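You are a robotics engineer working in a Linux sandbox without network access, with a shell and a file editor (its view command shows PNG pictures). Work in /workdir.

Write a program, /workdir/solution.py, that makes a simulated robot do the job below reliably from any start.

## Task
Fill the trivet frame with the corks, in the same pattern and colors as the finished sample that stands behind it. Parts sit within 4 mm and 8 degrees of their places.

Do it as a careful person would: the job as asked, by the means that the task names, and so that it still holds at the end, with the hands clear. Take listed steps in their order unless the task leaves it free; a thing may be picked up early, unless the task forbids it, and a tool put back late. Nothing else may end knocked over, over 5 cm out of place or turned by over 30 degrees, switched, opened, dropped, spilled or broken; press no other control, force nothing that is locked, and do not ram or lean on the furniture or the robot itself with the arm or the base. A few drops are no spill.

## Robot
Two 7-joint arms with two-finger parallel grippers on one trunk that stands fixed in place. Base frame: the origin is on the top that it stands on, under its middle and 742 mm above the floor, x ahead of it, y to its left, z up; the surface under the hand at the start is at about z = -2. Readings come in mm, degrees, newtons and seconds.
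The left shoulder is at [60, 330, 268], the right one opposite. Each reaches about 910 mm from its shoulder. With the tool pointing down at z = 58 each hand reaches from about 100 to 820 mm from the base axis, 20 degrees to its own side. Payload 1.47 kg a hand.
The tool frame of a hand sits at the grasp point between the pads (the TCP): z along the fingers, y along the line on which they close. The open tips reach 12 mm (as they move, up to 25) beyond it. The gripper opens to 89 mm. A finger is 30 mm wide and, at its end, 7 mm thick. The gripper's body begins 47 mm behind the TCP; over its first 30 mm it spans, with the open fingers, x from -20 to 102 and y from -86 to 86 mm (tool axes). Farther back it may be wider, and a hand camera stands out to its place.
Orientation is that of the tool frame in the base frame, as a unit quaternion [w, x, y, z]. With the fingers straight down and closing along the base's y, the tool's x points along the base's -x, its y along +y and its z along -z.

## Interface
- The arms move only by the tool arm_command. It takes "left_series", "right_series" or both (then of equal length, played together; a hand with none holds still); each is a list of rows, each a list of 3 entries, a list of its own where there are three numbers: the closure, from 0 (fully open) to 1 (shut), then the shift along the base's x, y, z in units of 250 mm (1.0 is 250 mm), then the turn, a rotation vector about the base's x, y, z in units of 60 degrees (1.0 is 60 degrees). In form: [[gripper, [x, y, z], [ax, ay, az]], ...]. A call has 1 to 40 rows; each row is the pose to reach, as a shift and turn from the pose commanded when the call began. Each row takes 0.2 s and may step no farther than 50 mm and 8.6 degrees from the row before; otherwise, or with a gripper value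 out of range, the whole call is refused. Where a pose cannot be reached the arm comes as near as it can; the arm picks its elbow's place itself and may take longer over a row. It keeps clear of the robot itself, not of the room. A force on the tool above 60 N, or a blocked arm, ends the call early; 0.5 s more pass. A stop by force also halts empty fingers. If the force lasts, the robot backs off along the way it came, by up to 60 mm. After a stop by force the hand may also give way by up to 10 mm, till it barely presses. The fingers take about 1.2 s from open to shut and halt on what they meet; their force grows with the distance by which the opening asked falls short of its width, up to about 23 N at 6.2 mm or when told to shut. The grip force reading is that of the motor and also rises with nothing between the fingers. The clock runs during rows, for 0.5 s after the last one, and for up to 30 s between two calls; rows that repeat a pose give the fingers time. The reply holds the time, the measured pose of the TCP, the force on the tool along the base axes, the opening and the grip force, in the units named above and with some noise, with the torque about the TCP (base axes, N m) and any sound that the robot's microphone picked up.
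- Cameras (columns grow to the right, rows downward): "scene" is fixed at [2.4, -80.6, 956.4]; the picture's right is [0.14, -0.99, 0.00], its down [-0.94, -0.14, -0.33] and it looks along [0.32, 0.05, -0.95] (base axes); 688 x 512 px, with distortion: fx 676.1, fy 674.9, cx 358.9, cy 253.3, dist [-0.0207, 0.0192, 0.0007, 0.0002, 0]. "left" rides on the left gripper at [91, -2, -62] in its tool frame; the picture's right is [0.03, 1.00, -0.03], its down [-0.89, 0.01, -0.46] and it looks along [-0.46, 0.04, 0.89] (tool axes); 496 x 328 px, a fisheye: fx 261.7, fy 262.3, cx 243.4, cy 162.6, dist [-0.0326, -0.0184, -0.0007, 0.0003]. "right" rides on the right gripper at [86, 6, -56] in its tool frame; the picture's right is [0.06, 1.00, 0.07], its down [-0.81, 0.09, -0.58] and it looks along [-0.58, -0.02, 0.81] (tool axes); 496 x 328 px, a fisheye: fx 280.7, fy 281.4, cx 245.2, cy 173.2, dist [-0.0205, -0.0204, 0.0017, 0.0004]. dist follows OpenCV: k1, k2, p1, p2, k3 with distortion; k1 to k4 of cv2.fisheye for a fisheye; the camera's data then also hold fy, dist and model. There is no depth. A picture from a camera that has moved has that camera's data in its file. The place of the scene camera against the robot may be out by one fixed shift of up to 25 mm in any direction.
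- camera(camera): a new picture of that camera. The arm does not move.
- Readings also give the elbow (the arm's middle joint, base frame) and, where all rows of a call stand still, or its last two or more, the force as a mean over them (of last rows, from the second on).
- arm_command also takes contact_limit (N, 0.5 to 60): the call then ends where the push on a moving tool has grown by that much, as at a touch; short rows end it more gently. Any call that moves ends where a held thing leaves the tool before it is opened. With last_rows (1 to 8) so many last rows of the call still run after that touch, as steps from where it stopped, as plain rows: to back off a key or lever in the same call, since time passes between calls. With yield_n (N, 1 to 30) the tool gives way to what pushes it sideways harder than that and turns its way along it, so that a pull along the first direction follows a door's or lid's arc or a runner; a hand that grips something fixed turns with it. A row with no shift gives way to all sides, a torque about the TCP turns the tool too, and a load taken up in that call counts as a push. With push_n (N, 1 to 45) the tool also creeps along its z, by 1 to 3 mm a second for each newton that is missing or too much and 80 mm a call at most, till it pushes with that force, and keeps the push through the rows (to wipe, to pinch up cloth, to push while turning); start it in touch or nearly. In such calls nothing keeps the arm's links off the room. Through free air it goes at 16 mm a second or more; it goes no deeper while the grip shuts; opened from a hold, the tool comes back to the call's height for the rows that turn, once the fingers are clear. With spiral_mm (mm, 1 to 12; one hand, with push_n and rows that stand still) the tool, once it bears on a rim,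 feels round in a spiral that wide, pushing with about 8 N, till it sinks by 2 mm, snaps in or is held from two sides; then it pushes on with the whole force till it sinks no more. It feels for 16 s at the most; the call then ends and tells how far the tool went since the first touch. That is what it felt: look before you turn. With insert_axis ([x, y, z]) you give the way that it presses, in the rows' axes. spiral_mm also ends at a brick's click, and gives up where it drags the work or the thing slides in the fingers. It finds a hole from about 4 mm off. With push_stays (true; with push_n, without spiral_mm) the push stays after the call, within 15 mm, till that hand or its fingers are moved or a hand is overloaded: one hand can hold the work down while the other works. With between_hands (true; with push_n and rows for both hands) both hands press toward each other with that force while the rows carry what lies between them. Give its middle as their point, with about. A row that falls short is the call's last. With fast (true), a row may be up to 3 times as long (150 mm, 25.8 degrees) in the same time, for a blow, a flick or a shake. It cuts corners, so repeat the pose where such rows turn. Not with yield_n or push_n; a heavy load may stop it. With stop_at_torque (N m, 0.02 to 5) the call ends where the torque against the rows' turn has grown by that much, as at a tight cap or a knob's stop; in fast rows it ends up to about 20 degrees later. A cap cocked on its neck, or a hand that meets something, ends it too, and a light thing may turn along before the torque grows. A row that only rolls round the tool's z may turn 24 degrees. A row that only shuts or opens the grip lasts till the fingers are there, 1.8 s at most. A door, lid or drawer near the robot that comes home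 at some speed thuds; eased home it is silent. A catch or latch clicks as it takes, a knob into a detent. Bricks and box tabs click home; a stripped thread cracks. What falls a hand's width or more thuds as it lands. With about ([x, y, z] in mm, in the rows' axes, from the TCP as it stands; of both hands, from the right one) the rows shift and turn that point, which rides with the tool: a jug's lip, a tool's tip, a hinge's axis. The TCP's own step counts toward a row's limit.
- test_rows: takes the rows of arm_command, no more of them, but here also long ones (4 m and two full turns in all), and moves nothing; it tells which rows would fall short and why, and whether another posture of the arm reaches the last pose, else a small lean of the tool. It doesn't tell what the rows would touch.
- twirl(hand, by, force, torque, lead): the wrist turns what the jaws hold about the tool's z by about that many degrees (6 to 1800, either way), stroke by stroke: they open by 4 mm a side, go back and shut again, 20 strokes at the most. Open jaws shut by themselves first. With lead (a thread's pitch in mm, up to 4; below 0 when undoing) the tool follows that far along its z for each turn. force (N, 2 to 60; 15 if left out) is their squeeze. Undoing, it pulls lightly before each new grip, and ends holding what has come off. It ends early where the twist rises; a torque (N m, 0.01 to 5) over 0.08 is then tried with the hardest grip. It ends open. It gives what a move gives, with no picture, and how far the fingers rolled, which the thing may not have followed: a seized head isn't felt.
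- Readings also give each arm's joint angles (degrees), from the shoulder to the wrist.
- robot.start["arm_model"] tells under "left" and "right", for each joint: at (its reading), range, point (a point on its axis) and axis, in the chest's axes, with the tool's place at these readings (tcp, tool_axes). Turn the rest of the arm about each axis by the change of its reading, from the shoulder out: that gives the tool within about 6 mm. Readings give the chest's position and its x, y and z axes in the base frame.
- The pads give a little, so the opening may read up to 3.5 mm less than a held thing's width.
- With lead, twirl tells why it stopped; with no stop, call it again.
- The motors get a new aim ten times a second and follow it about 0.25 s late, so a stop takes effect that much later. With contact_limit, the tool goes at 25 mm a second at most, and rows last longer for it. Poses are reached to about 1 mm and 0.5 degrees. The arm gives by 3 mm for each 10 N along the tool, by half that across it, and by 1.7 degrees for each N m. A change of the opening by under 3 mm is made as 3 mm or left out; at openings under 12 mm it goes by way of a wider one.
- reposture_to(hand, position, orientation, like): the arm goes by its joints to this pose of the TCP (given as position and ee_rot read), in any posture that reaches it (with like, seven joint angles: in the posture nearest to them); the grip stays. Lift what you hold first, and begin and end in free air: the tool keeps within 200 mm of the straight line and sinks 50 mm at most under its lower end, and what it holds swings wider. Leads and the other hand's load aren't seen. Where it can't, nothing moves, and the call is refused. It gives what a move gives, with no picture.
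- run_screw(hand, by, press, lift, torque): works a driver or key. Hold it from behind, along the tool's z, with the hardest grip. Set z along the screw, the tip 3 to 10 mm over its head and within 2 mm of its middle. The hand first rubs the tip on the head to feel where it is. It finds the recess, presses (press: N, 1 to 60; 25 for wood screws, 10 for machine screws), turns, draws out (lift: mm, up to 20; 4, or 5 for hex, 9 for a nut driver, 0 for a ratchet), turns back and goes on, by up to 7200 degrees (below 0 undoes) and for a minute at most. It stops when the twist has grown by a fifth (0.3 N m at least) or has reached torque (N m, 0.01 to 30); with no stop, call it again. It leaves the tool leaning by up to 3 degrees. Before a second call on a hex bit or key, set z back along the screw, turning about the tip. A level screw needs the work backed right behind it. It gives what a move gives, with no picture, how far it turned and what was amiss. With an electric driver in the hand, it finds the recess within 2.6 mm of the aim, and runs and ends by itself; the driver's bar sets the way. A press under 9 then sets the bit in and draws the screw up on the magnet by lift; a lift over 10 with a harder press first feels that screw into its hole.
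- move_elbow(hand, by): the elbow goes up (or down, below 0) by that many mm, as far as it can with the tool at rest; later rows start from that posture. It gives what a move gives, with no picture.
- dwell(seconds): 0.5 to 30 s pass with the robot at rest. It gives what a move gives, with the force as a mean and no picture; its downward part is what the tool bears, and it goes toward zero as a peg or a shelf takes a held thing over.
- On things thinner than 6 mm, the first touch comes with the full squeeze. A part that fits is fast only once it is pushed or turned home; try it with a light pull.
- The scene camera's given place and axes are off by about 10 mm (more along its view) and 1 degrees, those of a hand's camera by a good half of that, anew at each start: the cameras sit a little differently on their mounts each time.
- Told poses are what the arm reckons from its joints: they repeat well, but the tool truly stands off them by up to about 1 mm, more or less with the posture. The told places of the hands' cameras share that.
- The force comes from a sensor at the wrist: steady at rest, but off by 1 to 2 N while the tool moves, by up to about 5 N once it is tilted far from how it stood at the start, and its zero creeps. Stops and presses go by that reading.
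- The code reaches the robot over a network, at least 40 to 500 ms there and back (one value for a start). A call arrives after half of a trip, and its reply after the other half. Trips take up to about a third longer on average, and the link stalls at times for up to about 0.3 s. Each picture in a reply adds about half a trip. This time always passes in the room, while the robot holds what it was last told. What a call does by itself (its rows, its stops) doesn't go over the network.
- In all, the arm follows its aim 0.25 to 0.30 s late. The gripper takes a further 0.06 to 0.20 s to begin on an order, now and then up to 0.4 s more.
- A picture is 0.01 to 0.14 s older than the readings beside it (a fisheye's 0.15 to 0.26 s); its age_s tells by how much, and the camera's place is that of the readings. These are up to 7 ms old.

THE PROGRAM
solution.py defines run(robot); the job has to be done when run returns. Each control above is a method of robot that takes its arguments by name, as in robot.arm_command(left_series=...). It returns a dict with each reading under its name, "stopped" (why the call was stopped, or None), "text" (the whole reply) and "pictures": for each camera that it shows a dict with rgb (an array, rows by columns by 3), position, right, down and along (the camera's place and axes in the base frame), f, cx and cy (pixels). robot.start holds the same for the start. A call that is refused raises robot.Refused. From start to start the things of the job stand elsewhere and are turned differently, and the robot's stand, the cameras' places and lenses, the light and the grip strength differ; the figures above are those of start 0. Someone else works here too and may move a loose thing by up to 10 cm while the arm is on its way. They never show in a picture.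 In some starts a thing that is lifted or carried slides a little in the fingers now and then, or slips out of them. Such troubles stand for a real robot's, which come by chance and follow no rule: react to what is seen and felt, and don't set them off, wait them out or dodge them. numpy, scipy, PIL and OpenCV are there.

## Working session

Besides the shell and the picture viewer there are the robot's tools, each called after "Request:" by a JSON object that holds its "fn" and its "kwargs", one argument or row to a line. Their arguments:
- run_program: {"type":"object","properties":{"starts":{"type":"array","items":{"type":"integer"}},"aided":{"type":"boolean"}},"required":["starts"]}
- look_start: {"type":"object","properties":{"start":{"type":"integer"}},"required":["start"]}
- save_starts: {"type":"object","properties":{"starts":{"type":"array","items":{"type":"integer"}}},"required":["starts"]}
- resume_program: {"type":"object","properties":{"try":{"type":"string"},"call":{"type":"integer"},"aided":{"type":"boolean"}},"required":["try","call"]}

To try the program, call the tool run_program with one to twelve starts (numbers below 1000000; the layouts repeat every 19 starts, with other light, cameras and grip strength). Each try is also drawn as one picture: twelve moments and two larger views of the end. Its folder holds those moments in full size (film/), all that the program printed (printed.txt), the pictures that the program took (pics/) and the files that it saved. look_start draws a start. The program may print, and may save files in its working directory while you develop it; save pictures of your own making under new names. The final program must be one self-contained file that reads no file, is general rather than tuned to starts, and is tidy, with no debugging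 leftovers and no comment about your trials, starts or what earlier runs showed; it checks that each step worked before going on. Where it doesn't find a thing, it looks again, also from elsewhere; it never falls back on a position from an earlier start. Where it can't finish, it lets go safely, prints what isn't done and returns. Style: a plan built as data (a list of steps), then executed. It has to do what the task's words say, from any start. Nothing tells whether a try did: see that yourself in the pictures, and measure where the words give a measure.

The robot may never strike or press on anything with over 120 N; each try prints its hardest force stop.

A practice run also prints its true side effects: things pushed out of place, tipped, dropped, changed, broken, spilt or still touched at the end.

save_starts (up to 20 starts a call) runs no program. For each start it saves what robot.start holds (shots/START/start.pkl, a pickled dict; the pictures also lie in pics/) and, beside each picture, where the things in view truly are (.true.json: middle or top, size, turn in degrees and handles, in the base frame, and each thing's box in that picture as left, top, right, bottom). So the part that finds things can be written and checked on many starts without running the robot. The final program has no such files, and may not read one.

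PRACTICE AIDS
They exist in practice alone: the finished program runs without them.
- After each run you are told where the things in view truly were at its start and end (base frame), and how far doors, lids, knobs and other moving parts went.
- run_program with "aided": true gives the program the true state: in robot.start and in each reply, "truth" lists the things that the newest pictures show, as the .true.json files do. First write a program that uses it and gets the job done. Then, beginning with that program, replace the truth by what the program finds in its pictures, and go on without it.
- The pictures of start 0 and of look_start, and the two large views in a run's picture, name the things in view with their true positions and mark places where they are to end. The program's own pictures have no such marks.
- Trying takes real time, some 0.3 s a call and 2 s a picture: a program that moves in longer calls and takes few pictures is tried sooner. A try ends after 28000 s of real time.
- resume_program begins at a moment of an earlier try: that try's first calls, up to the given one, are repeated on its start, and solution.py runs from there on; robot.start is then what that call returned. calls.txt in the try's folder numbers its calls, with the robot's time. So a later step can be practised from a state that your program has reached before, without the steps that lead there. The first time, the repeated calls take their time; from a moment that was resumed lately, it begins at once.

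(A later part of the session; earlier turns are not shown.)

```bash
cd /workdir && cat dev/src/e_frame.py dev/src/f_sample.py
```

```text
# ---------------------------------------------------------------- the frame

@dataclass(eq=False)
class Frame:
    """The trivet frame: its pose is that of the middle of its floor."""
    position: np.ndarray
    rotation: np.ndarray
    scale: float
    support: float = 0.0

    @property
    def yaw(self):
        return heading(self.rotation[:, 0])

    @property
    def table(self):
        return self.position[2] - FLOOR_HEIGHT * self.scale

    def at(self, points):
        """Where points given in the kit's proportions lie."""
        return placed(self, self.scale * np.asarray(points, float))

    def top(self, points, grow=0.0):
        """The height of the frame under these points; -inf beside it."""
        local, grow = np.abs(seen_from(self, points)[..., :2]) / self.scale, grow / self.scale
        farthest = local.max(-1)
        on_divider = (np.abs(local - PITCH / 2) < (PITCH - CELL) / 2 + grow).any(-1)
        height = np.select([farthest > FRAME_HALF + grow, farthest > INNER_HALF - grow, on_divider],
                           [-np.inf, RIM_HEIGHT, DIVIDER_HEIGHT], 0.0)
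        return self.position[2] + self.scale * height

    def borders(self, eye):
        """Points where wood borders on floor or table as seen from eye, and the ways into the wood."""
        eye = seen_from(self, eye) / self.scale
        points, inward = [], []
        for out in (X, Y, -X, -Y):
            along = np.cross(Z, out)
            outer_height = RIM_HEIGHT if eye @ out < FRAME_HALF else 0.0
            for place in np.linspace(-0.92, 0.92, 24):
                points.append(FRAME_HALF * (out + place * along) + outer_height * Z)
                inward.append(-out)
            for (row, column), place in itertools.product(CELLS, np.linspace(-0.36, 0.36, 6)):
                wall = row * PITCH + CELL / 2
                height = 0.0 if eye @ out < wall else RIM_HEIGHT if row == 1 else DIVIDER_HEIGHT
                points.append(wall * out + (column * PITCH + place * CELL) * along + height * Z)
                inward.append(out)
        return self.at(points), np.array(inward) @ self.rotation.T


def in_sight(view, points, things):
    """Which points the picture shows with none of these low things in the way."""
    rays = view.camera.position - points
    steps = points[:, None] + np.arange(1.0, 26.0, 1.5)[:, None] * (rays / rays[:, 2:])[:, None]
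    visible = view.shows(points)
    for thing in things:
        visible &= (thing.top(steps) < steps[..., 2]).all(1)
    return visible


def fit_frame(view, guess, corks=(), held=None, reaches=(7, 4, 2, 1.5), level=100.0):
    """Draw a guess of the frame onto its edges; support tells what share of them was found."""
    def moved(change):
        return replace(guess, position=guess.position + change[:3], rotation=turn(change[3:]) @ turn(guess.yaw * Z))

    change = np.zeros(6)
    for reach in reaches:
        frame = moved(change)
        points, inward = frame.borders(view.camera.position)
        visible = in_sight(view, points - 1.5 * inward, [frame, *corks])
        if held is not None:
            visible &= ~held.hides(view, points, 4.0)
        if visible.sum() < 25:
            return replace(guess, support=0.0)
        points, inward = points[visible], inward[visible]
        pixels, normals, offsets, colours = view.profiles(points, np.cross(inward, Z), reach)
        rise = derivative(warmth(colours))
        contrast = np.linalg.norm(derivative(colours) * (0.3, 0.5, 1.0), axis=-1)
        offset, strength = strongest((rise if reach > 2 else contrast) * (rise > 0.015), offsets, reach)
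        found = strength > 0
        local, targets = seen_from(frame, points[found]), (pixels + offset[:, None] * normals)[found]

        def misses(change):
            return ((view.project(placed(moved(change), local)) - targets) * normals[found]).sum(1)

        change = robust_fit(misses, change, np.array([0.01, 0.01, 0.01, 0.01, 0.01, 0.01]) + level * np.array([0, 0, 0, 1, 1, 0]), reach / 4)
    found[found] = np.abs(misses(change)) < 0.9
    crosswise = np.abs(inward @ frame.rotation[:, 0]) > 0.5
    support = min(found[group].sum() / max(group.sum(), 10) for group in (crosswise, ~crosswise))
    return replace(moved(change), support=support)


def spot_frame(view, around, span, scales, filled=()):
    """Rough guesses of the frame near a place, best first; filled lists the cells that hold corks."""
    size = 2.5
    steps = np.arange(-span - 100, span + 100, size)
    ground = around + lattice(steps, steps, DIVIDER_HEIGHT)
    warm = cv2.GaussianBlur(np.clip(warmth(view.rgb), 0, 0.6), (0, 0), 0.8)
    warm = cv2.GaussianBlur(sample(warm, view.project(ground)) * view.shows(ground), (0, 0), 1.0)
    warm += np.indices(warm.shape).sum(0) % 2 * np.float32(0.06)
    patch = lattice(np.arange(-39, 40) * size, np.arange(-39, 40) * size)
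    best, guesses = [], []
    options = list(itertools.product(np.arange(0, 360 if filled else 90, 3.0), scales))
    for yaw, scale in options:
        local = (patch @ turn(yaw * Z))[..., :2] / scale
        wood = np.abs(local).max(-1) < FRAME_HALF
        template = wood.astype(np.float32)
        for cell in CELLS:
            inside = np.abs(local - np.multiply(cell, PITCH)).max(-1) < CELL / 2 - 1
            template[inside] = 0.15 + 0.3 * list(filled).count(cell)
        best.append(cv2.matchTemplate(warm, cv2.GaussianBlur(template, (0, 0), 1.0), cv2.TM_CCOEFF_NORMED))
    match, choice = np.max(best, axis=0), np.argmax(best, axis=0)
    for i, j in zip(*np.nonzero((match == ndimage.maximum_filter(match, 15)) & (match > 0.35))):
        yaw, scale = options[choice[i, j]]
        guesses.append(Frame(ground[i + 39, j + 39] - DIVIDER_HEIGHT * Z, turn(yaw * Z), scale, float(match[i, j])))
    return sorted(guesses, key=lambda frame: -frame.support)[:3]


def turned_like(frame, yaw):
    """The same square frame, described with the quarter turn that brings it nearest to yaw."""
    return replace(frame, rotation=frame.rotation @ turn(90 * round(wrap(yaw - frame.yaw) / 90) * Z))


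def solve_mount(views, frames):
    """The camera's mount error and the frame that make sightings from several poses agree.

    Returns the mount, the frame and the largest disagreement that is left."""
    def misses(values):
        rows = []
        for view, frame in zip(views, frames):
            camera = View(view.picture, values[:6]).camera
            position = placed(camera, seen_from(view.camera, frame.position) * values[10] / frame.scale)
            rotation = camera.rotation @ view.camera.rotation.T @ frame.rotation
            rows.append(np.r_[position - values[6:9], 2.5 * turn_between(turn(values[9] * Z), rotation)])
        return np.array(rows)

    start = np.r_[np.zeros(6), frames[0].position, frames[0].yaw, frames[0].scale]
    values = least_squares(lambda v: np.r_[misses(v).ravel(), 0.06 * v[:3], 0.5 * v[3:6]], start, x_scale="jac").x
    return values[:6], Frame(values[6:9], turn(values[9] * Z), values[10], 1.0), np.abs(misses(values)).max()


def long_rail_evidence(view, frame):
    """For each corner in sight, how much more its joint looks as if the long rails ran along x."""
    evidence = []
    for signs in itertools.product((-1, 1), repeat=2):
        darkness = []
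        for along, across in ((X, Y), (Y, X)):
            seam = INNER_HALF * across + (INNER_HALF + np.linspace(3, 9, 5))[:, None] * along
            points = frame.at(seam * (*signs, 0) + RIM_HEIGHT * Z)
            if view.shows(points).all():
                _, _, offsets, colours = view.profiles(points, frame.rotation @ along, 1.0)
                ridge = derivative(np.log(colours[..., 0] + 12), 2).mean(0)
                darkness.append(ridge[np.abs(offsets) <= 1].max())
        if len(darkness) == 2:
            evidence.append(darkness[0] - darkness[1])
    return evidence


# ---------------------------------------------------------------- the sample

SAMPLE_SLOPE, SAMPLE_MIDDLE = 60.0, 120.0


@dataclass
class Sample:
    """The finished trivet on its stand; x runs up its face and y along the rail it stands on.

    pattern tells for each cell whether its corks are stained and whether they lie along y."""
    position: np.ndarray
    yaw: float
    scale: float
    pattern: dict = None

    def at(self, points):
        face = Pose(self.position, turn(self.yaw * Z) @ turn(-SAMPLE_SLOPE * Y))
        return placed(face, self.scale * points)

    def top(self, points, grow=0.0):
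        """The height of the sample and its stand under these points; -inf beside them."""
        local, grow = (points - self.position) @ turn(self.yaw * Z) / self.scale, grow / self.scale
        depth, side = local[..., 0], np.abs(local[..., 1])
        height = np.interp(depth + grow, [-45, 40], [-75, 78])
        over = (side < FRAME_HALF + grow) & (depth > -58 - grow) & (depth < 115 + grow)
        return np.where(over, self.position[2] + self.scale * height, -np.inf)


def read_sample(view, frame):
    """Find the sample behind the frame; its pattern stays None unless every cell reads clearly."""
    smooth = cv2.GaussianBlur(view.rgb, (0, 0), 1.5)
    stained = np.clip((staining(smooth) - 0.1) / 0.2, 0, 1)
    plain = np.clip((warmth(smooth) - 0.12) / 0.12, 0, 1) * (1 - stained)
    kinds = np.where(view.usable[..., None] > 0, np.dstack([stained, plain]), np.float32(0.4))
    middles = PITCH * np.pad(CELLS, ((0, 0), (0, 1)))
    inside = (middles[:, None, None] + lattice([-18, 0, 18], [-18, 0, 18])).reshape(-1, 3)
    rim = np.array([(INNER_HALF + 4) * out + place * np.cross(Z, out)
                    for out in (X, Y, -X, -Y) for place in np.linspace(-66, 66, 9)])

    def match(places, yaw):
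        points = places[:, None] + Sample(np.zeros(3), yaw, frame.scale).at(np.vstack([inside, rim]))
        seen = sample(kinds, view.project(points))
        cells = seen[:, :len(inside)].reshape(len(places), 9, -1, 2).mean(2)
        return (cells * (1.5, 1.0)).max(-1).sum(-1) + 3 * seen[:, len(inside):, 1].mean(1)

    height = frame.table + SAMPLE_MIDDLE * frame.scale
    places = lattice(frame.position[0] + np.arange(130, 440, 7), frame.position[1] + np.arange(-280, 280, 7), height)
    places, yaws = places.reshape(-1, 3), np.arange(-50, 51, 10.0)
    matches = np.array([match(places, yaw) for yaw in yaws])
    yaw, place = np.unravel_index(matches.argmax(), matches.shape)
    position, yaw = places[place], yaws[yaw]
    for step in (3.0, 2.0, 1.0):
        places = position + step * lattice(*[np.arange(-2, 3)] * 3).reshape(-1, 3)
        yaws = yaw + step * np.arange(-2, 3)
        matches = np.array([match(places, yaw) for yaw in yaws]) - 1e-3 * (places[:, 2] - height) ** 2
        yaw, place = np.unravel_index(matches.argmax(), matches.shape)
        position, yaw = places[place], yaws[yaw]

    found = Sample(position, yaw, frame.scale)
    steps = np.arange(-14, 15, 2.0)
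    points = found.at(middles[:, None, None] + lattice(steps, steps))
    shares = sample(kinds, view.project(points)).mean((1, 2))
    brightness = np.log(view.colours(points)[..., 0] + 12)
    grooves = np.array([profile[:, np.abs(steps) > 7].mean(1) - profile[:, np.abs(steps) < 5].min(1)
                        for profile in (brightness.mean(2), brightness.mean(1))])
    if shares.max(1).min() > 0.7 and np.abs(grooves[0] - grooves[1]).min() > 0.05:
        found.pattern = {cell: (bool(share[0] > share[1]), bool(groove[0] > groove[1]))
                         for cell, share, groove in zip(CELLS, shares, grooves.T)}
    return found
```

```bash
cd /workdir && cat dev/src/g_cell.py dev/collect.py dev/rec.py dev/h.py
```

```text
# ---------------------------------------------------------------- moving about the table

PARK_HEIGHT = 520.0
OVER_EVERYTHING = 370.0
OVER_THE_KIT = 37.0
MAST = np.array([55.0, 0.0, 0.0])


class Bench:
    """What is known of the table, and how the arms get about over it."""

    def __init__(self, robot):
        self.robot = robot
        self.arms = [Arm(robot, "left"), Arm(robot, "right")]
        self.out = list(self.arms)
        self.frame = self.sample = None

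    @property
    def table(self):
        return self.frame.table if self.frame else 0.0

    def skyline(self, points):
        """The height of the tall things under these points."""
        top = np.full(points.shape[:-1], self.table)
        for foot, radius, height in [(MAST, 80, 130), (0 * MAST, 60, 900)] + [(arm.shoulder, 70, 350) for arm in self.arms]:
            top[np.linalg.norm((points - foot)[..., :2], axis=-1) < radius] = height
        if self.sample:
            return np.maximum(top, self.sample.top(points, 12.0))
        if self.frame:
            return np.maximum(top, np.where(points[..., 0] > self.frame.position[0] + 130, 200.0, top))
        return top

    def headroom(self, arm, pose, holding=False):
        """How far the hand, with its cork if it holds one, stays over everything below it."""
        tips = lattice([-15, 15], [-arm.opening / 2 - 7, arm.opening / 2 + 7], tip_reach(arm.opening) + 20.0 * holding)
        points = placed(pose, np.vstack([hand_outline(arm.opening), tips.reshape(-1, 3)]))
        return float(np.min(points[:, 2] - np.maximum(self.skyline(points), self.table + OVER_THE_KIT)))

    def park(self, arm):
        """Fold an arm up, high over its own side."""
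        if arm not in self.out:
            return
        for height in (self.table + 240, OVER_EVERYTHING):
            raised = shifted(arm.aim, (height - arm.aim.position[2]) * Z)
            if height > arm.aim.position[2] + 5 and arm.follow(arm.joints, line(arm.aim, raised)) is not None:
                arm.move(raised, 45.0)
        goal = Pose(arm.shoulder * (1, 1, 0) + (260, 0, PARK_HEIGHT), pointing_down(0.0))
        if not arm.swing(goal, arm.posture(goal)):
            raise Setback(f"the {arm.side} arm was stopped on its way back")
        self.out.remove(arm)

    def travel(self, arm, goal, holding=False):
        """Take a hand to a pose, as low as is clear; a cork is carried at a gentle pace."""
        for other in self.arms:
            if other is not arm:
                self.park(other)
        self.out = [arm]
        needed = min(12.0, self.headroom(arm, arm.aim, holding), self.headroom(arm, goal, holding)) - 3

        def clear(path):
            return min(self.headroom(arm, pose, holding) for pose in path) >= needed

        def require(arrived):
            if not arrived:
                raise Setback(f"the {arm.side} arm was stopped on its way")

        straight = line(arm.aim, goal, 20.0)
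        if len(straight) <= 2 and clear(straight) and arm.follow(arm.joints, straight) is not None:
            return require(arm.play(straight))
        lowest = min(arm.aim.position[2], goal.position[2])
        for rise in (0, 20, 45, 80, 130, 200):
            start, end = (shifted(pose, max(0, lowest + rise - pose.position[2]) * Z) for pose in (arm.aim, goal))
            up, down = (line(a, b, 20.0) if distance(a.position, b.position) else [] for a, b in ((arm.aim, start), (end, goal)))
            first, last = arm.follow(arm.joints, up + [start]), arm.posture(end)
            if first is None or last is None or arm.follow(last, down) is None:
                continue
            count = 2 + int(max(np.abs(last - first).max() / 7, distance(start.position, end.position) / 20))
            arc = [start] + [arm.forward(joints)[0] for joints in np.linspace(first, last, count)[1:-1]] + [end]
            if not clear(arc):
                continue
            path = up + [pose for a, b in zip(arc, arc[1:]) for pose in line(a, b, 26.0)] + down
            if holding and arm.follow(arm.joints, path) is not None:
                return require(arm.play(path))
            return require(arm.play(up) and arm.swing(end, last) and arm.play(down))
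        raise Setback(f"the {arm.side} arm has no clear way there")

    def pose_facing(self, arm, target, yaw, gap):
        """A pose that points at target from gap away, leaning no more than the arm needs; or None."""
        sideways = unit(np.cross(Z, target - arm.shoulder))
        for lean in (0, 10, 20, 30, -15, -30, 40):
            rotation = turn(lean * sideways) @ pointing_down(yaw)
            pose = Pose(target - gap * rotation[:, 2], rotation)
            if self.headroom(arm, pose) > 12 and arm.posture(pose) is not None:
                return pose
        return None

    def look_at(self, arm, target, yaw, gap):
        """A picture of target with the camera on the side of yaw, or None if the hand can't get there."""
        pose = self.pose_facing(arm, target, yaw, gap)
        if pose is None:
            return None
        try:
            self.travel(arm, pose)
        except Setback as setback:
            print(setback)
            return None
        return arm.look()


def run(robot):
    global _tag
    b=Bench(robot); T=robot.start['truth']; L,R=b.arms
    for a in b.arms: b.park(a)
    c=np.array(T[0]['centre']); b.frame=Frame(c+[5,5,0],turn(T[0]['yaw']*Z),1.0)
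    for a in b.arms:
        V=[];F=[]; _tag='cal'
        for dy,gap in [(-120,150),(-120,80),(0,160),(0,90),(120,80),(120,150)]:
            v=b.look_at(a,b.frame.position,heading(b.frame.position-a.shoulder)+dy,gap)
            if v is None: print('no view',dy,gap); continue
            g=spot_frame(v,b.frame.position,30,[.94,1.0,1.05]); f=turned_like(fit_frame(v,g[0],level=.01),b.frame.yaw); V.append(v);F.append(f)
        ev=np.concatenate([long_rail_evidence(v,f) for v,f in zip(V,F)])
        a.mount,b.frame,e=solve_mount(V,F)
        print(a.side,a.mount,b.frame.position-c,round(b.frame.yaw-T[0]['yaw'],1),round(b.frame.scale*2*FRAME_HALF-T[0]['size'][0],1),round(e,2),np.array([f.support for f in F])*100,'rails',round(np.mean(ev),3),round(np.mean(ev>0),2))
    for a,name,sg in [(R,'stained cork',-1),(L,'plain cork',1)]:
        _tag='sample'
        if not b.sample:
            S=read_sample(b.look_at(a,b.frame.position+[120,0,0],180,310),b.frame); b.sample=S; print(S.position,S.yaw,S.pattern and ''.join({(0,1):'-',(1,0):'I'}.get(v,'?') for v in S.pattern.values()))
        _tag='survey'
        for t,yaw,gap in [([330,c[1]+sg*280,10],-sg*90,250),([400,c[1]+sg*290,10],-sg*90,160),([260,c[1]+sg*290,10],-sg*90,160)]:
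            if b.look_at(a,np.array(t),yaw,gap) is None: print('no survey view',t)
        ck=[t for t in T if t['name']==name]; my=np.median([t['yaw']%180 for t in ck]); mz=np.median([t['centre'][2] for t in ck])
        ck.sort(key=lambda t:-(abs(wrap(t['yaw']-my,180))+10*abs(t['centre'][2]-mz))); _tag='hover'; a.set_fingers(60)
        for k in ck[:3]:
            p=np.array(k['centre']); y=wrap(k['yaw']+90,180)
            if p[0]>370: y+=180
            if b.look_at(a,p,y,85) is None and b.look_at(a,p,y+180,85) is None: print('no hover',p,y)
        a.set_fingers(FULL_OPENING)
    for a in b.arms: b.park(a)


class _Rec:
    def __init__(s, robot):
        s._r = robot; s.start = robot.start; s.Refused = robot.Refused; s.log = [('start', {}, dict(robot.start))]
    def __getattr__(s, name):
        def call(**kw):
            try: r = getattr(s._r, name)(**kw)
            except s.Refused as e:
                s.log.append((name, kw, str(e))); print('  #REFUSED', name, e); raise
            s.log.append((name, kw, dict(r)))
            extra = [l for l in r.get('text', '').split('\n') if not l.startswith(('t:', 'left', 'right', 'chest', 'taken', 'pictures')) and 'as much as was asked' not in l]
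            if extra: print('  #', len(s.log) - 1, name, extra)
            for h in ('left', 'right'):
                if h + '_elbow' in r and r[h + '_elbow'][2] < 400: print('  # elbow', h, r[h + '_elbow'])
            return r
        return call
_run = run
_views = []
_look = Arm.look
def _logged(self):
    v = _look(self); _views.append(dict(call=len(self.robot.log) - 1, side=self.side, mount=self.mount.copy(), tool=tuple(self.pose), opening=self.width, tag=globals().get('_tag'))); return v
Arm.look = _logged
def run(robot):
    import pickle, traceback, builtins
    rec = _Rec(robot)
    np.set_printoptions(precision=1, suppress=True, linewidth=200)
    globals()['print'] = lambda *a: builtins.print(f'[{len(rec.log) - 1}]', *a)
    try: _run(rec)
    except Exception: builtins.print(traceback.format_exc())
    finally:
        pickle.dump((rec.log, _views), open('log.pkl', 'wb')); builtins.print('\n' * 3000)
import glob,pickle,json,time,sys,os
exec(''.join(open(f).read() for f in sorted(glob.glob('/workdir/dev/src/*.py'))))
np.set_printoptions(precision=2,suppress=True,linewidth=200)
def load(d):
    log,vs=pickle.load(open(d+'/log.pkl','rb')); out=[]
    for v in vs:
        r=log[v['call']][2]; w=View(r['pictures'][v['side']],v['mount'],Pose(*v['tool']),v['opening']); w.tag=v['tag']; w.side=v['side']; w.truth=r.get('truth'); w.call=v['call']; w.extra=v; out.append(w)
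    return log,out
def sheet(ims,name,cols=4,z=1):
    ims=[cv2.resize(np.clip(i,0,255).astype(np.uint8),None,fx=z,fy=z,interpolation=cv2.INTER_CUBIC) for i in ims]
    while len(ims)%cols: ims.append(0*ims[0])
    cv2.imwrite(name,np.vstack([np.hstack(ims[i:i+cols]) for i in range(0,len(ims),cols)])[...,::-1])
def dots(im,px,c=(0,255,0),z=1):
    for p in px.reshape(-1,2):
        x,y=np.round((p+.5)*z-.5).astype(int)
        if 0<=x<im.shape[1] and 0<=y<im.shape[0]: im[y,x]=c
    return im
def label(im,t,p=(3,12),c=(0,255,0)): cv2.putText(im,str(t),tuple(int(x) for x in p),0,.4,c,1); return im
```

Request:
{"fn": "run_program", "kwargs": {
  "starts": [0,1,2,3,5,6,7,8,9,10],
  "aided": true
}}

```text
start 0: the program ran to its end; ended at 108 s after 67 calls; force stops 0; side effects: none; picture: runs/008_start0/film.png
truly, at the start (base frame, mm): trivet frame middle [339.0, 68.0, 10.0], turned -99.0 degrees; plain cork middle [442.0, 274.0, 17.0], turned 91.0 degrees; plain cork middle [439.0, 350.0, 17.0], turned 92.0 degrees; stained cork middle [394.0, -246.0, 17.0], turned 92.0 degrees; stained cork middle [387.0, -164.0, 17.0], turned 94.0 degrees; plain cork middle [393.0, 266.0, 17.0], turned 92.0 degrees; plain cork middle [390.0, 349.0, 17.0], turned 92.0 degrees; stained cork middle [342.0, -250.0, 17.0], turned 94.0 degrees; stained cork middle [336.0, -177.0, 17.0], turned 92.0 degrees; plain cork middle [343.0, 265.0, 17.0], turned 92.0 degrees; plain cork middle [340.0, 347.0, 17.0], turned 92.0 degrees; stained cork middle [290.0, -256.0, 17.0], turned 96.0 degrees; stained cork middle [284.0, -172.0, 17.0], turned 94.0 degrees; plain cork middle [293.0, 263.0, 17.0], turned 92.0 degrees; plain cork middle [290.0, 345.0, 17.0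], turned 92.0 degrees; stained cork middle [238.0, -258.0, 17.0], turned 93.0 degrees
truly, at the end (base frame, mm): trivet frame middle [339.0, 68.0, 10.0], turned -99.0 degrees; plain cork middle [442.0, 274.0, 17.0], turned 91.0 degrees; plain cork middle [439.0, 350.0, 17.0], turned 92.0 degrees; stained cork middle [394.0, -246.0, 17.0], turned 92.0 degrees; stained cork middle [387.0, -164.0, 17.0], turned 94.0 degrees; plain cork middle [393.0, 266.0, 17.0], turned 92.0 degrees; plain cork middle [390.0, 349.0, 17.0], turned 92.0 degrees; stained cork middle [342.0, -250.0, 17.0], turned 94.0 degrees; stained cork middle [336.0, -177.0, 17.0], turned 92.0 degrees; plain cork middle [343.0, 265.0, 17.0], turned 92.0 degrees; plain cork middle [340.0, 347.0, 17.0], turned 92.0 degrees; stained cork middle [290.0, -256.0, 17.0], turned 96.0 degrees; stained cork middle [284.0, -172.0, 17.0], turned 94.0 degrees; plain cork middle [293.0, 263.0, 17.0], turned 92.0 degrees; plain cork middle [290.0, 345.0, 17.0], turned 92.0 degrees; stained cork middle [238.0, -258.0, 17.0], turned 93.0 degrees

start 1: the program ran to its end; ended at 43 s after 23 calls; force stops 0; side effects: none; picture: runs/008_start1/film.png
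truly, at the start (base frame, mm): trivet frame middle [351.0, 196.0, 5.0], turned -77.0 degrees; plain cork middle [475.0, 401.0, 12.0], turned 98.0 degrees; plain cork middle [464.0, 482.0, 12.0], turned 98.0 degrees; stained cork middle [482.0, -100.0, 12.0], turned 113.0 degrees; stained cork middle [450.0, -24.0, 12.0], turned 113.0 degrees; plain cork middle [420.0, 391.0, 12.0], turned 95.0 degrees; plain cork middle [409.0, 474.0, 12.0], turned 98.0 degrees; stained cork middle [440.0, -126.0, 15.0], turned -134.0 degrees; stained cork middle [394.0, -27.0, 15.0], turned -160.0 degrees; plain cork middle [365.0, 387.0, 12.0], turned 98.0 degrees; plain cork middle [356.0, 455.0, 12.0], turned 99.0 degrees; stained cork middle [388.0, -140.0, 12.0], turned 113.0 degrees; stained cork middle [356.0, -65.0, 12.0], turned 113.0 degrees; plain cork middle [310.0, 380.0, 12.0], turned -83.0 degrees; plain cork middle [297.0, 470.0, 12.0], turned 95.0 degrees; stained cork middle [341.0, -160.0, 12.0], turned 113.0 degrees
truly, at the end (base frame, mm): trivet frame middle [351.0, 196.0, 5.0], turned -77.0 degrees; plain cork middle [475.0, 401.0, 12.0], turned 98.0 degrees; plain cork middle [464.0, 482.0, 12.0], turned 98.0 degrees; stained cork middle [482.0, -100.0, 12.0], turned 113.0 degrees; stained cork middle [450.0, -24.0, 12.0], turned 113.0 degrees; plain cork middle [420.0, 391.0, 12.0], turned 95.0 degrees; plain cork middle [409.0, 474.0, 12.0], turned 98.0 degrees; stained cork middle [440.0, -126.0, 15.0], turned -134.0 degrees; stained cork middle [394.0, -27.0, 15.0], turned -160.0 degrees; plain cork middle [365.0, 387.0, 12.0], turned 98.0 degrees; plain cork middle [356.0, 455.0, 12.0], turned 99.0 degrees; stained cork middle [388.0, -140.0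, 12.0], turned 113.0 degrees; stained cork middle [356.0, -65.0, 12.0], turned 113.0 degrees; plain cork middle [310.0, 380.0, 12.0], turned -83.0 degrees; plain cork middle [297.0, 470.0, 12.0], turned 95.0 degrees; stained cork middle [341.0, -160.0, 12.0], turned 113.0 degrees

start 2: the program ran to its end; ended at 126 s after 67 calls; force stops 0; side effects: none; picture: runs/008_start2/film.png
truly, at the start (base frame, mm): trivet frame middle [331.0, 94.0, 2.0], turned -50.0 degrees; plain cork middle [392.0, 289.0, 10.0], turned 81.0 degrees; plain cork middle [405.0, 374.0, 10.0], turned 81.0 degrees; stained cork middle [439.0, -187.0, 9.0], turned 98.0 degrees; stained cork middle [429.0, -119.0, 9.0], turned 95.0 degrees; plain cork middle [338.0, 306.0, 10.0], turned 78.0 degrees; plain cork middle [350.0, 383.0, 10.0], turned 81.0 degrees; stained cork middle [383.0, -195.0, 9.0], turned 98.0 degrees; stained cork middle [373.0, -123.0, 9.0], turned 98.0 degrees; plain cork middle [283.0, 315.0, 10.0], turned 81.0 degrees; plain cork middle [295.0, 391.0, 10.0], turned 81.0 degrees; stained cork middle [328.0, -203.0, 9.0], turned 98.0 degrees; stained cork middle [318.0, -131.0, 9.0], turned 98.0 degrees; plain cork middle [228.0, 323.0, 10.0], turned 81.0 degrees; plain cork middle [240.0, 400.0, 10.0], turned 81.0 degrees; stained cork middle [273.0, -211.0, 9.0], turned -86.0 degrees
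truly, at the end (base frame, mm): trivet frame middle [331.0, 94.0, 2.0], turned -50.0 degrees; plain cork middle [392.0, 289.0, 10.0], turned 81.0 degrees; plain cork middle [405.0, 374.0, 10.0], turned 81.0 degrees; stained cork middle [439.0, -187.0, 9.0], turned 98.0 degrees; stained cork middle [429.0, -119.0, 9.0], turned 95.0 degrees; plain cork middle [338.0, 306.0, 10.0], turned 78.0 degrees; plain cork middle [350.0, 383.0, 10.0], turned 81.0 degrees; stained cork middle [383.0, -195.0, 9.0], turned 98.0 degrees; stained cork middle [373.0, -123.0, 9.0], turned 98.0 degrees; plain cork middle [283.0, 315.0, 10.0], turned 81.0 degrees; plain cork middle [295.0, 391.0, 10.0], turned 81.0 degrees; stained cork middle [328.0, -203.0, 9.0], turned 98.0 degrees; stained cork middle [318.0, -131.0, 9.0], turned 98.0 degrees; plain cork middle [228.0, 323.0, 10.0], turned 81.0 degrees; plain cork middle [240.0, 400.0, 10.0], turned 81.0 degrees; stained cork middle [273.0, -211.0, 9.0], turned -86.0 degrees

start 3: the program ran to its end; ended at 94 s after 64 calls; force stops 0; side effects: none; picture: runs/008_start3/film.png
truly, at the start (base frame, mm): trivet frame middle [282.0, -29.0, 11.0], turned 119.0 degrees; plain cork middle [330.0, 213.0, 17.0], turned 106.0 degrees; plain cork middle [311.0, 280.0, 17.0], turned -73.0 degrees; stained cork middle [479.0, -239.0, 17.0], turned 121.0 degrees; stained cork middle [436.0, -168.0, 17.0], turned 118.0 degrees; plain cork middle [278.0, 198.0, 17.0], turned 106.0 degrees; plain cork middle [257.0, 273.0, 17.0], turned 106.0 degrees; stained cork middle [435.0, -271.0, 17.0], turned 121.0 degrees; stained cork middle [390.0, -196.0, 17.0], turned 121.0 degrees; plain cork middle [226.0, 184.0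, 17.0], turned 106.0 degrees; plain cork middle [205.0, 259.0, 17.0], turned 106.0 degrees; stained cork middle [385.0, -295.0, 17.0], turned 121.0 degrees; stained cork middle [343.0, -224.0, 17.0], turned 121.0 degrees; plain cork middle [174.0, 170.0, 17.0], turned 106.0 degrees; plain cork middle [154.0, 244.0, 17.0], turned -76.0 degrees; stained cork middle [327.0, -306.0, 18.0], turned 127.0 degrees
truly, at the end (base frame, mm): trivet frame middle [282.0, -29.0, 11.0], turned 119.0 degrees; plain cork middle [330.0, 213.0, 17.0], turned 106.0 degrees; plain cork middle [311.0, 280.0, 17.0], turned -73.0 degrees; stained cork middle [479.0, -239.0, 17.0], turned 121.0 degrees; stained cork middle [436.0, -168.0, 17.0], turned 118.0 degrees; plain cork middle [278.0, 198.0, 17.0], turned 106.0 degrees; plain cork middle [257.0, 273.0, 17.0], turned 106.0 degrees; stained cork middle [435.0, -271.0, 17.0], turned 121.0 degrees; stained cork middle [390.0, -196.0, 17.0], turned 121.0 degrees; plain cork middle [226.0, 184.0, 17.0], turned 106.0 degrees; plain cork middle [205.0, 259.0, 17.0], turned 106.0 degrees; stained cork middle [385.0, -295.0, 17.0], turned 121.0 degrees; stained cork middle [343.0, -224.0, 17.0], turned 121.0 degrees; plain cork middle [174.0, 170.0, 17.0], turned 106.0 degrees; plain cork middle [154.0, 244.0, 17.0], turned -76.0 degrees; stained cork middle [327.0, -306.0, 18.0], turned 127.0 degrees

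start 5: the program ran to its end; ended at 111 s after 67 calls; force stops 0; side effects: none; picture: runs/008_start5/film.png
truly, at the start (base frame, mm): trivet frame middle [263.0, 133.0, 7.0], turned -105.0 degrees; plain cork middle [389.0, 265.0, 15.0], turned 79.0 degrees; plain cork middle [403.0, 339.0, 15.0], turned 79.0 degrees; stained cork middle [355.0, -230.0, 14.0], turned 85.0 degrees; stained cork middle [362.0, -164.0, 14.0], turned -95.0 degrees; plain cork middle [335.0, 275.0, 15.0], turned 79.0 degrees; plain cork middle [349.0, 350.0, 15.0], turned 79.0 degrees; stained cork middle [300.0, -225.0, 14.0], turned 85.0 degrees; stained cork middle [306.0, -156.0, 14.0], turned 85.0 degrees; plain cork middle [280.0, 286.0, 15.0], turned 79.0 degrees; plain cork middle [295.0, 360.0, 15.0], turned 79.0 degrees; stained cork middle [245.0, -221.0, 14.0], turned 85.0 degrees; stained cork middle [251.0, -151.0, 14.0], turned 85.0 degrees; plain cork middle [226.0, 297.0, 15.0], turned 79.0 degrees; plain cork middle [241.0, 371.0, 15.0], turned 79.0 degrees; stained cork middle [183.0, -231.0, 17.0], turned -151.0 degrees
truly, at the end (base frame, mm): trivet frame middle [263.0, 133.0, 7.0], turned -105.0 degrees; plain cork middle [389.0, 265.0, 15.0], turned 79.0 degrees; plain cork middle [403.0, 339.0, 15.0], turned 79.0 degrees; stained cork middle [355.0, -230.0, 14.0], turned 85.0 degrees; stained cork middle [362.0, -164.0, 14.0], turned -95.0 degrees; plain cork middle [335.0, 275.0, 15.0], turned 79.0 degrees; plain cork middle [349.0, 350.0, 15.0], turned 79.0 degrees; stained cork middle [300.0, -225.0, 14.0], turned 85.0 degrees; stained cork middle [306.0, -156.0, 14.0], turned 85.0 degrees; plain cork middle [280.0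, 286.0, 15.0], turned 79.0 degrees; plain cork middle [295.0, 360.0, 15.0], turned 79.0 degrees; stained cork middle [245.0, -221.0, 14.0], turned 85.0 degrees; stained cork middle [251.0, -151.0, 14.0], turned 85.0 degrees; plain cork middle [226.0, 297.0, 15.0], turned 79.0 degrees; plain cork middle [241.0, 371.0, 15.0], turned 79.0 degrees; stained cork middle [183.0, -231.0, 17.0], turned -151.0 degrees

start 6: the program ran to its end; ended at 109 s after 67 calls; force stops 0; side effects: none; picture: runs/008_start6/film.png
truly, at the start (base frame, mm): trivet frame middle [244.0, 3.0, 5.0], turned -112.0 degrees; plain cork middle [395.0, 182.0, 12.0], turned 74.0 degrees; plain cork middle [418.0, 260.0, 12.0], turned 74.0 degrees; stained cork middle [472.0, -300.0, 4.0], turned 76.0 degrees; stained cork middle [341.0, -175.0, 12.0], turned 86.0 degrees; plain cork middle [343.0, 197.0, 12.0], turned 74.0 degrees; plain cork middle [366.0, 275.0, 12.0], turned 74.0 degrees; stained cork middle [286.0, -255.0, 12.0], turned 86.0 degrees; stained cork middle [291.0, -179.0, 12.0], turned 86.0 degrees; plain cork middle [291.0, 212.0, 12.0], turned 74.0 degrees; plain cork middle [314.0, 290.0, 12.0], turned 74.0 degrees; stained cork middle [238.0, -252.0, 12.0], turned 86.0 degrees; stained cork middle [243.0, -176.0, 12.0], turned 86.0 degrees; plain cork middle [247.0, 211.0, 14.0], turned 65.0 degrees; plain cork middle [263.0, 306.0, 12.0], turned 74.0 degrees; stained cork middle [189.0, -249.0, 12.0], turned 86.0 degrees
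truly, at the end (base frame, mm): trivet frame middle [244.0, 3.0, 5.0], turned -112.0 degrees; plain cork middle [395.0, 182.0, 12.0], turned 74.0 degrees; plain cork middle [418.0, 260.0, 12.0], turned 74.0 degrees; stained cork middle [472.0, -300.0, 4.0], turned 76.0 degrees; stained cork middle [341.0, -175.0, 12.0], turned 86.0 degrees; plain cork middle [343.0, 197.0, 12.0], turned 74.0 degrees; plain cork middle [366.0, 275.0, 12.0], turned 74.0 degrees; stained cork middle [286.0, -255.0, 12.0], turned 86.0 degrees; stained cork middle [291.0, -179.0, 12.0], turned 86.0 degrees; plain cork middle [291.0, 212.0, 12.0], turned 74.0 degrees; plain cork middle [314.0, 290.0, 12.0], turned 74.0 degrees; stained cork middle [238.0, -252.0, 12.0], turned 86.0 degrees; stained cork middle [243.0, -176.0, 12.0], turned 86.0 degrees; plain cork middle [247.0, 211.0, 14.0], turned 65.0 degrees; plain cork middle [263.0, 306.0, 12.0], turned 74.0 degrees; stained cork middle [189.0, -249.0, 12.0], turned 86.0 degrees

start 7: the program ran to its end; ended at 137 s after 69 calls; force stops 0; side effects: none; picture: runs/008_start7/film.png
truly, at the start (base frame, mm): trivet frame middle [287.0, 94.0, 9.0], turned 166.0 degrees; plain cork middle [479.0, 256.0, 16.0], turned 93.0 degrees; plain cork middle [490.0, 409.0, 8.0], turned -166.0 degrees; stained cork middle [428.0, -251.0, 15.0], turned 82.0 degrees; stained cork middle [439.0, -170.0, 15.0], turned 82.0 degrees; plain cork middle [431.0, 253.0, 16.0], turned 93.0 degrees; plain cork middle [427.0, 327.0, 16.0], turned 93.0 degrees; stained cork middle [376.0, -244.0, 15.0], turned 82.0 degrees; stained cork middle [387.0, -163.0, 15.0], turned 82.0 degrees; plain cork middle [383.0, 251.0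, 16.0], turned 93.0 degrees; plain cork middle [379.0, 324.0, 16.0], turned 93.0 degrees; stained cork middle [324.0, -237.0, 15.0], turned 82.0 degrees; stained cork middle [334.0, -156.0, 15.0], turned 82.0 degrees; plain cork middle [335.0, 248.0, 16.0], turned 93.0 degrees; plain cork middle [331.0, 322.0, 16.0], turned 93.0 degrees; stained cork middle [271.0, -229.0, 15.0], turned 82.0 degrees
truly, at the end (base frame, mm): trivet frame middle [287.0, 94.0, 9.0], turned 166.0 degrees; plain cork middle [479.0, 256.0, 16.0], turned 93.0 degrees; plain cork middle [490.0, 409.0, 8.0], turned -166.0 degrees; stained cork middle [428.0, -251.0, 15.0], turned 82.0 degrees; stained cork middle [439.0, -170.0, 15.0], turned 82.0 degrees; plain cork middle [431.0, 253.0, 16.0], turned 93.0 degrees; plain cork middle [427.0, 327.0, 16.0], turned 93.0 degrees; stained cork middle [376.0, -244.0, 15.0], turned 82.0 degrees; stained cork middle [387.0, -163.0, 15.0], turned 82.0 degrees; plain cork middle [383.0, 251.0, 16.0], turned 93.0 degrees; plain cork middle [379.0, 324.0, 16.0], turned 93.0 degrees; stained cork middle [324.0, -237.0, 15.0], turned 82.0 degrees; stained cork middle [334.0, -156.0, 15.0], turned 82.0 degrees; plain cork middle [335.0, 248.0, 16.0], turned 93.0 degrees; plain cork middle [331.0, 322.0, 16.0], turned 93.0 degrees; stained cork middle [271.0, -229.0, 15.0], turned 82.0 degrees

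start 8: the program ran to its end; ended at 107 s after 67 calls; force stops 0; side effects: none; picture: runs/008_start8/film.png
truly, at the start (base frame, mm): trivet frame middle [274.0, 149.0, 7.0], turned -110.0 degrees; plain cork middle [444.0, 312.0, 14.0], turned 71.0 degrees; plain cork middle [463.0, 367.0, 14.0], turned -108.0 degrees; stained cork middle [443.0, -170.0, 14.0], turned 67.0 degrees; stained cork middle [470.0, -103.0, 14.0], turned 69.0 degrees; plain cork middle [446.0, 225.0, 6.0], turned 68.0 degrees; plain cork middle [414.0, 390.0, 14.0], turned 75.0 degrees; stained cork middle [393.0, -148.0, 14.0], turned 69.0 degrees; stained cork middle [419.0, -83.0, 14.0], turned 69.0 degrees; plain cork middle [345.0, 350.0, 14.0], turned 71.0 degrees; plain cork middle [366.0, 415.0, 14.0], turned 71.0 degrees; stained cork middle [342.0, -128.0, 14.0], turned 69.0 degrees; stained cork middle [367.0, -63.0, 14.0], turned 69.0 degrees; plain cork middle [292.0, 364.0, 14.0], turned 71.0 degrees; plain cork middle [315.0, 432.0, 14.0], turned 71.0 degrees; stained cork middle [290.0, -108.0, 14.0], turned 68.0 degrees
truly, at the end (base frame, mm): trivet frame middle [274.0, 149.0, 7.0], turned -110.0 degrees; plain cork middle [444.0, 312.0, 14.0], turned 71.0 degrees; plain cork middle [463.0, 367.0, 14.0], turned -108.0 degrees; stained cork middle [443.0, -170.0, 14.0], turned 67.0 degrees; stained cork middle [470.0, -103.0, 14.0], turned 69.0 degrees; plain cork middle [446.0, 225.0, 6.0], turned 68.0 degrees; plain cork middle [414.0, 390.0, 14.0], turned 75.0 degrees; stained cork middle [393.0, -148.0, 14.0], turned 69.0 degrees; stained cork middle [419.0, -83.0, 14.0], turned 69.0 degrees; plain cork middle [345.0, 350.0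, 14.0], turned 71.0 degrees; plain cork middle [366.0, 415.0, 14.0], turned 71.0 degrees; stained cork middle [342.0, -128.0, 14.0], turned 69.0 degrees; stained cork middle [367.0, -63.0, 14.0], turned 69.0 degrees; plain cork middle [292.0, 364.0, 14.0], turned 71.0 degrees; plain cork middle [315.0, 432.0, 14.0], turned 71.0 degrees; stained cork middle [290.0, -108.0, 14.0], turned 68.0 degrees

start 9: the program ran to its end; ended at 107 s after 67 calls; force stops 0; side effects: none; picture: runs/008_start9/film.png
truly, at the start (base frame, mm): trivet frame middle [290.0, 115.0, 6.0], turned -46.0 degrees; plain cork middle [438.0, 334.0, 13.0], turned 66.0 degrees; plain cork middle [469.0, 403.0, 13.0], turned 66.0 degrees; stained cork middle [362.0, -198.0, 13.0], turned 62.0 degrees; stained cork middle [403.0, -125.0, 13.0], turned 61.0 degrees; plain cork middle [391.0, 354.0, 13.0], turned 66.0 degrees; plain cork middle [422.0, 424.0, 13.0], turned 66.0 degrees; stained cork middle [320.0, -175.0, 13.0], turned 63.0 degrees; stained cork middle [355.0, -109.0, 13.0], turned 62.0 degrees; plain cork middle [343.0, 375.0, 13.0], turned 66.0 degrees; plain cork middle [374.0, 445.0, 13.0], turned 66.0 degrees; stained cork middle [277.0, -152.0, 13.0], turned 62.0 degrees; stained cork middle [313.0, -86.0, 13.0], turned 62.0 degrees; plain cork middle [296.0, 396.0, 13.0], turned 66.0 degrees; plain cork middle [327.0, 466.0, 13.0], turned 64.0 degrees; stained cork middle [233.0, -118.0, 15.0], turned 3.0 degrees
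truly, at the end (base frame, mm): trivet frame middle [290.0, 115.0, 6.0], turned -46.0 degrees; plain cork middle [438.0, 334.0, 13.0], turned 66.0 degrees; plain cork middle [469.0, 403.0, 13.0], turned 66.0 degrees; stained cork middle [362.0, -198.0, 13.0], turned 62.0 degrees; stained cork middle [403.0, -125.0, 13.0], turned 61.0 degrees; plain cork middle [391.0, 354.0, 13.0], turned 66.0 degrees; plain cork middle [422.0, 424.0, 13.0], turned 66.0 degrees; stained cork middle [320.0, -175.0, 13.0], turned 63.0 degrees; stained cork middle [355.0, -109.0, 13.0], turned 62.0 degrees; plain cork middle [343.0, 375.0, 13.0], turned 66.0 degrees; plain cork middle [374.0, 445.0, 13.0], turned 66.0 degrees; stained cork middle [277.0, -152.0, 13.0], turned 62.0 degrees; stained cork middle [313.0, -86.0, 13.0], turned 62.0 degrees; plain cork middle [296.0, 396.0, 13.0], turned 66.0 degrees; plain cork middle [327.0, 466.0, 13.0], turned 64.0 degrees; stained cork middle [233.0, -118.0, 15.0], turned 3.0 degrees

start 10: the program ran to its end; ended at 117 s after 69 calls; force stops 0; side effects: none; picture: runs/008_start10/film.png
truly, at the start (base frame, mm): trivet frame middle [312.0, 114.0, 6.0], turned -96.0 degrees; plain cork middle [529.0, 312.0, 13.0], turned 83.0 degrees; plain cork middle [537.0, 382.0, 13.0], turned 83.0 degrees; stained cork middle [425.0, -171.0, 16.0], turned 165.0 degrees; stained cork middle [426.0, -110.0, 13.0], turned 82.0 degrees; plain cork middle [476.0, 326.0, 13.0], turned 85.0 degrees; plain cork middle [483.0, 389.0, 13.0], turned 83.0 degrees; stained cork middle [361.0, -179.0, 13.0], turned 82.0 degrees; stained cork middle [372.0, -102.0, 13.0], turned 82.0 degrees; plain cork middle [450.0, 140.0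, 5.0], turned 94.0 degrees; plain cork middle [429.0, 395.0, 13.0], turned 83.0 degrees; stained cork middle [306.0, -172.0, 13.0], turned 82.0 degrees; stained cork middle [317.0, -95.0, 13.0], turned -98.0 degrees; plain cork middle [366.0, 330.0, 13.0], turned 84.0 degrees; plain cork middle [375.0, 401.0, 13.0], turned 83.0 degrees; stained cork middle [252.0, -164.0, 13.0], turned 82.0 degrees
truly, at the end (base frame, mm): trivet frame middle [312.0, 114.0, 6.0], turned -96.0 degrees; plain cork middle [529.0, 312.0, 13.0], turned 83.0 degrees; plain cork middle [537.0, 382.0, 13.0], turned 83.0 degrees; stained cork middle [425.0, -171.0, 16.0], turned 165.0 degrees; stained cork middle [426.0, -110.0, 13.0], turned 82.0 degrees; plain cork middle [476.0, 326.0, 13.0], turned 85.0 degrees; plain cork middle [483.0, 389.0, 13.0], turned 83.0 degrees; stained cork middle [361.0, -179.0, 13.0], turned 82.0 degrees; stained cork middle [372.0, -102.0, 13.0], turned 82.0 degrees; plain cork middle [450.0, 140.0, 5.0], turned 94.0 degrees; plain cork middle [429.0, 395.0, 13.0], turned 83.0 degrees; stained cork middle [306.0, -172.0, 13.0], turned 82.0 degrees; stained cork middle [317.0, -95.0, 13.0], turned -98.0 degrees; plain cork middle [366.0, 330.0, 13.0], turned 84.0 degrees; plain cork middle [375.0, 401.0, 13.0], turned 83.0 degrees; stained cork middle [252.0, -164.0, 13.0], turned 82.0 degrees
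```

```bash
cd /workdir && for s in 0 1 2 3 5 6 7 8 9 10; do echo "== $s"; grep -v '^$' runs/008_start$s/printed.txt | cut -c1-220; done
```

```text
== 0
[16] left [-4.7  4.7  2.1  0.  -0.5 -0.1] [ 0.2 -0.  -2.6] 0.4 -0.8 0.27 [99.4 96.8 98.1 97.4 91.6 93.6] rails 0.108 1.0
[31] right [2.7 2.6 2.2 0.2 0.3 0.1] [-0.   0.2 10.9] 0.1 -1.3 0.45 [97.9 94.4 98.7 90.1 88.4 98.7] rails 0.114 1.0
[33] [577.   23.2 124.6] 1.0 -I-I-I-I-
== 1
[16] left [-1.7  0.  -0.  -0.1  0.2  0. ] [-0.1 -1.  -6.2] 1.1 -0.7 0.85 [98.7 97.3 94.9 97.4 82.6 96.2] rails 0.066 1.0
Traceback (most recent call last):
  File "solution.py", line 743, in run
    try: _run(rec)
         ~~~~^^^^^
  File "solution.py", line 696, in run
    g=spot_frame(v,b.frame.position,30,[.94,1.0,1.05]); f=turned_like(fit_frame(v,g[0],level=.01),b.frame.yaw); V.append(v);F.append(f)
                                                                                  ~^^^
IndexError: list index out of range
== 2
[16] left [-2.2  1.7  1.4 -0.2  0.1  0.1] [-0.3  0.5 -3.7] -0.6 -0.9 0.3 [98.1 96.7 99.4 94.8 94.8 95.5] rails 0.125 0.92
[31] right [-4.2  4.5  2.6  0.9  0.1  0.1] [-0.1  0.4  5. ] -0.2 -1.2 0.43 [97.4 93.4 98.7 93.4 92.6 98.6] rails 0.109 1.0
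[33] [545.9 122.4 112.5] 7.0 -I-I-I-I-
== 3
[16] left [ 0.4  0.6  0.8 -0.1  0.2  0.1] [-0.  -0.  -0.8] 0.5 0.1 0.47 [98.  87.5 97.4 96.5 90.7 96. ] rails 0.087 0.95
[31] right [ 3.3 -5.3 -2.4 -0.3  0.2 -0. ] [-0.6 -0.2 -3.2] 1.1 -0.5 0.73 [94.9 96.8 93.6 95.4 92.1 99.4] rails 0.07 1.0
[33] [545.4  -1.2 117.5] 10.0 -I-I-I-I-
[53]   # 53 reposture_to ['the left forearm leant on something, up to 74 N', 'hardest press of base, trunk or arm so far: 72 N', 'stops so far: 1', 'stopped (left hand): the arm was blocked (forearm on something outside)
[53] the left arm was stopped on its way
[53] no survey view [260, np.float64(261.0), 10]
[54]   # 54 arm_command ['hardest press of base, trunk or arm so far: 72 N', 'stops so far: 1']
[55]   # 55 reposture_to ['hardest press of base, trunk or arm so far: 72 N', 'stops so far: 1']
[57]   # 57 reposture_to ['hardest press of base, trunk or arm so far: 72 N', 'stops so far: 1']
[59]   # 59 reposture_to ['hardest press of base, trunk or arm so far: 72 N', 'stops so far: 1']
[61]   # 61 arm_command ['hardest press of base, trunk or arm so far: 72 N', 'stops so far: 1']
[62]   # 62 arm_command ['hardest press of base, trunk or arm so far: 72 N', 'stops so far: 1']
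[63]   # 63 arm_command ['hardest press of base, trunk or arm so far: 72 N', 'stops so far: 1']
[64]   # 64 reposture_to ['hardest press of base, trunk or arm so far: 72 N', 'stops so far: 1']
== 5
[16] left [-0.7 -5.6 -3.3  0.4 -0.4 -0.2] [ 0.4 -0.5  1.6] -0.1 -0.5 0.7 [98.7 96.7 98.  94.  96.1 87.8] rails 0.082 1.0
[31] right [ 7.2  2.   1.9  0.   0.3 -0.1] [ 1.2 -0.9 -0. ] -0.6 -0.4 0.4 [93.5 95.3 98.7 96.  90.3 98.1] rails 0.113 1.0
[33] [433.2  40.1 114.8] -16.0 -I-I-I-I-
== 6
[16] left [-1.7 -4.6 -2.2 -0.5  0.5  0.3] [-0.4  0.9 -1.9] 0.2 -0.9 0.68 [98.  95.3 97.4 98.  96.2 84.2] rails 0.077 1.0
[31] right [-3.9 -1.  -0.3 -0.3  0.5  0.4] [ 0.6  0.9 -9.2] -0.2 -0.5 0.73 [92.2 87.4 98.6 91.3 92.2 93.6] rails 0.136 1.0
[33] [534.6   0.9 100.7] -16.0 -I-I-I-I-
== 7
[16] left [ 0.1 -4.3 -2.1 -0.2  0.1  0. ] [-0.3  0.6 -9.4] 0.1 -1.6 0.45 [98.1 94.7 98.7 96.1 89.7 94.2] rails 0.065 1.0
[31] right [ 3.7  5.9  4.1 -0.3 -0.  -0.2] [-0.8 -0.1 -6. ] 0.9 -0.7 0.4 [95.3 91.2 99.4 97.4 88.  97.3] rails 0.067 1.0
[33] [488.2  81.9 114.2] 2.0 -I-I-I-I-
== 8
[16] left [-1.8  4.3 -0.2 -0.2  0.4  0.2] [0.9 2.6 2.1] -0.9 -8.5 5.74 [98.1 98.  96.2 41.3 23.3 87. ] rails 0.065 0.86
[31] right [-1.4  2.4  1.7  0.5  0.1  0.1] [ 0.2  0.1 -2.4] 0.3 0.1 0.39 [95.3 92.8 94.9 91.7 92.8 96.6] rails 0.089 1.0
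[33] [502.2  56.1 104.1] -13.0 -I-I-I-I-
== 9
[16] left [-0.6  0.3  0.1  0.2  0.1  0.1] [-0.4  0.2 -3.6] 0.0 0.0 0.31 [98.1 94.1 87.8 94.9 92.9 96.8] rails 0.091 1.0
[31] right [-3.5  1.   0.6  0.3  0.1  0.2] [ 0.  -0.4  0.9] 0.4 -0.4 0.41 [95.5 90.7 95.5 92.8 90.1 95.5] rails 0.076 1.0
[33] [578.  101.6 105.4] 27.0 -I-I-I-I-
== 10
[16] left [ 4.4  4.7  2.6 -0.5  0.8  0.3] [ 0.9 -0.4 -2.5] -0.9 -0.2 0.61 [98.5 94.2 98.6 96.1 86.6 95.9] rails 0.088 1.0
[31] right [ 0.6  1.8  1.   0.  -0.2 -0.2] [ 0.4 -0.2  2.5] -0.7 -0.7 0.28 [96.7 92.6 94.2 94.  91.4 94.9] rails 0.111 1.0
[33] [548.4 129.8 122.4] -3.0 -I-I-I-I-
```

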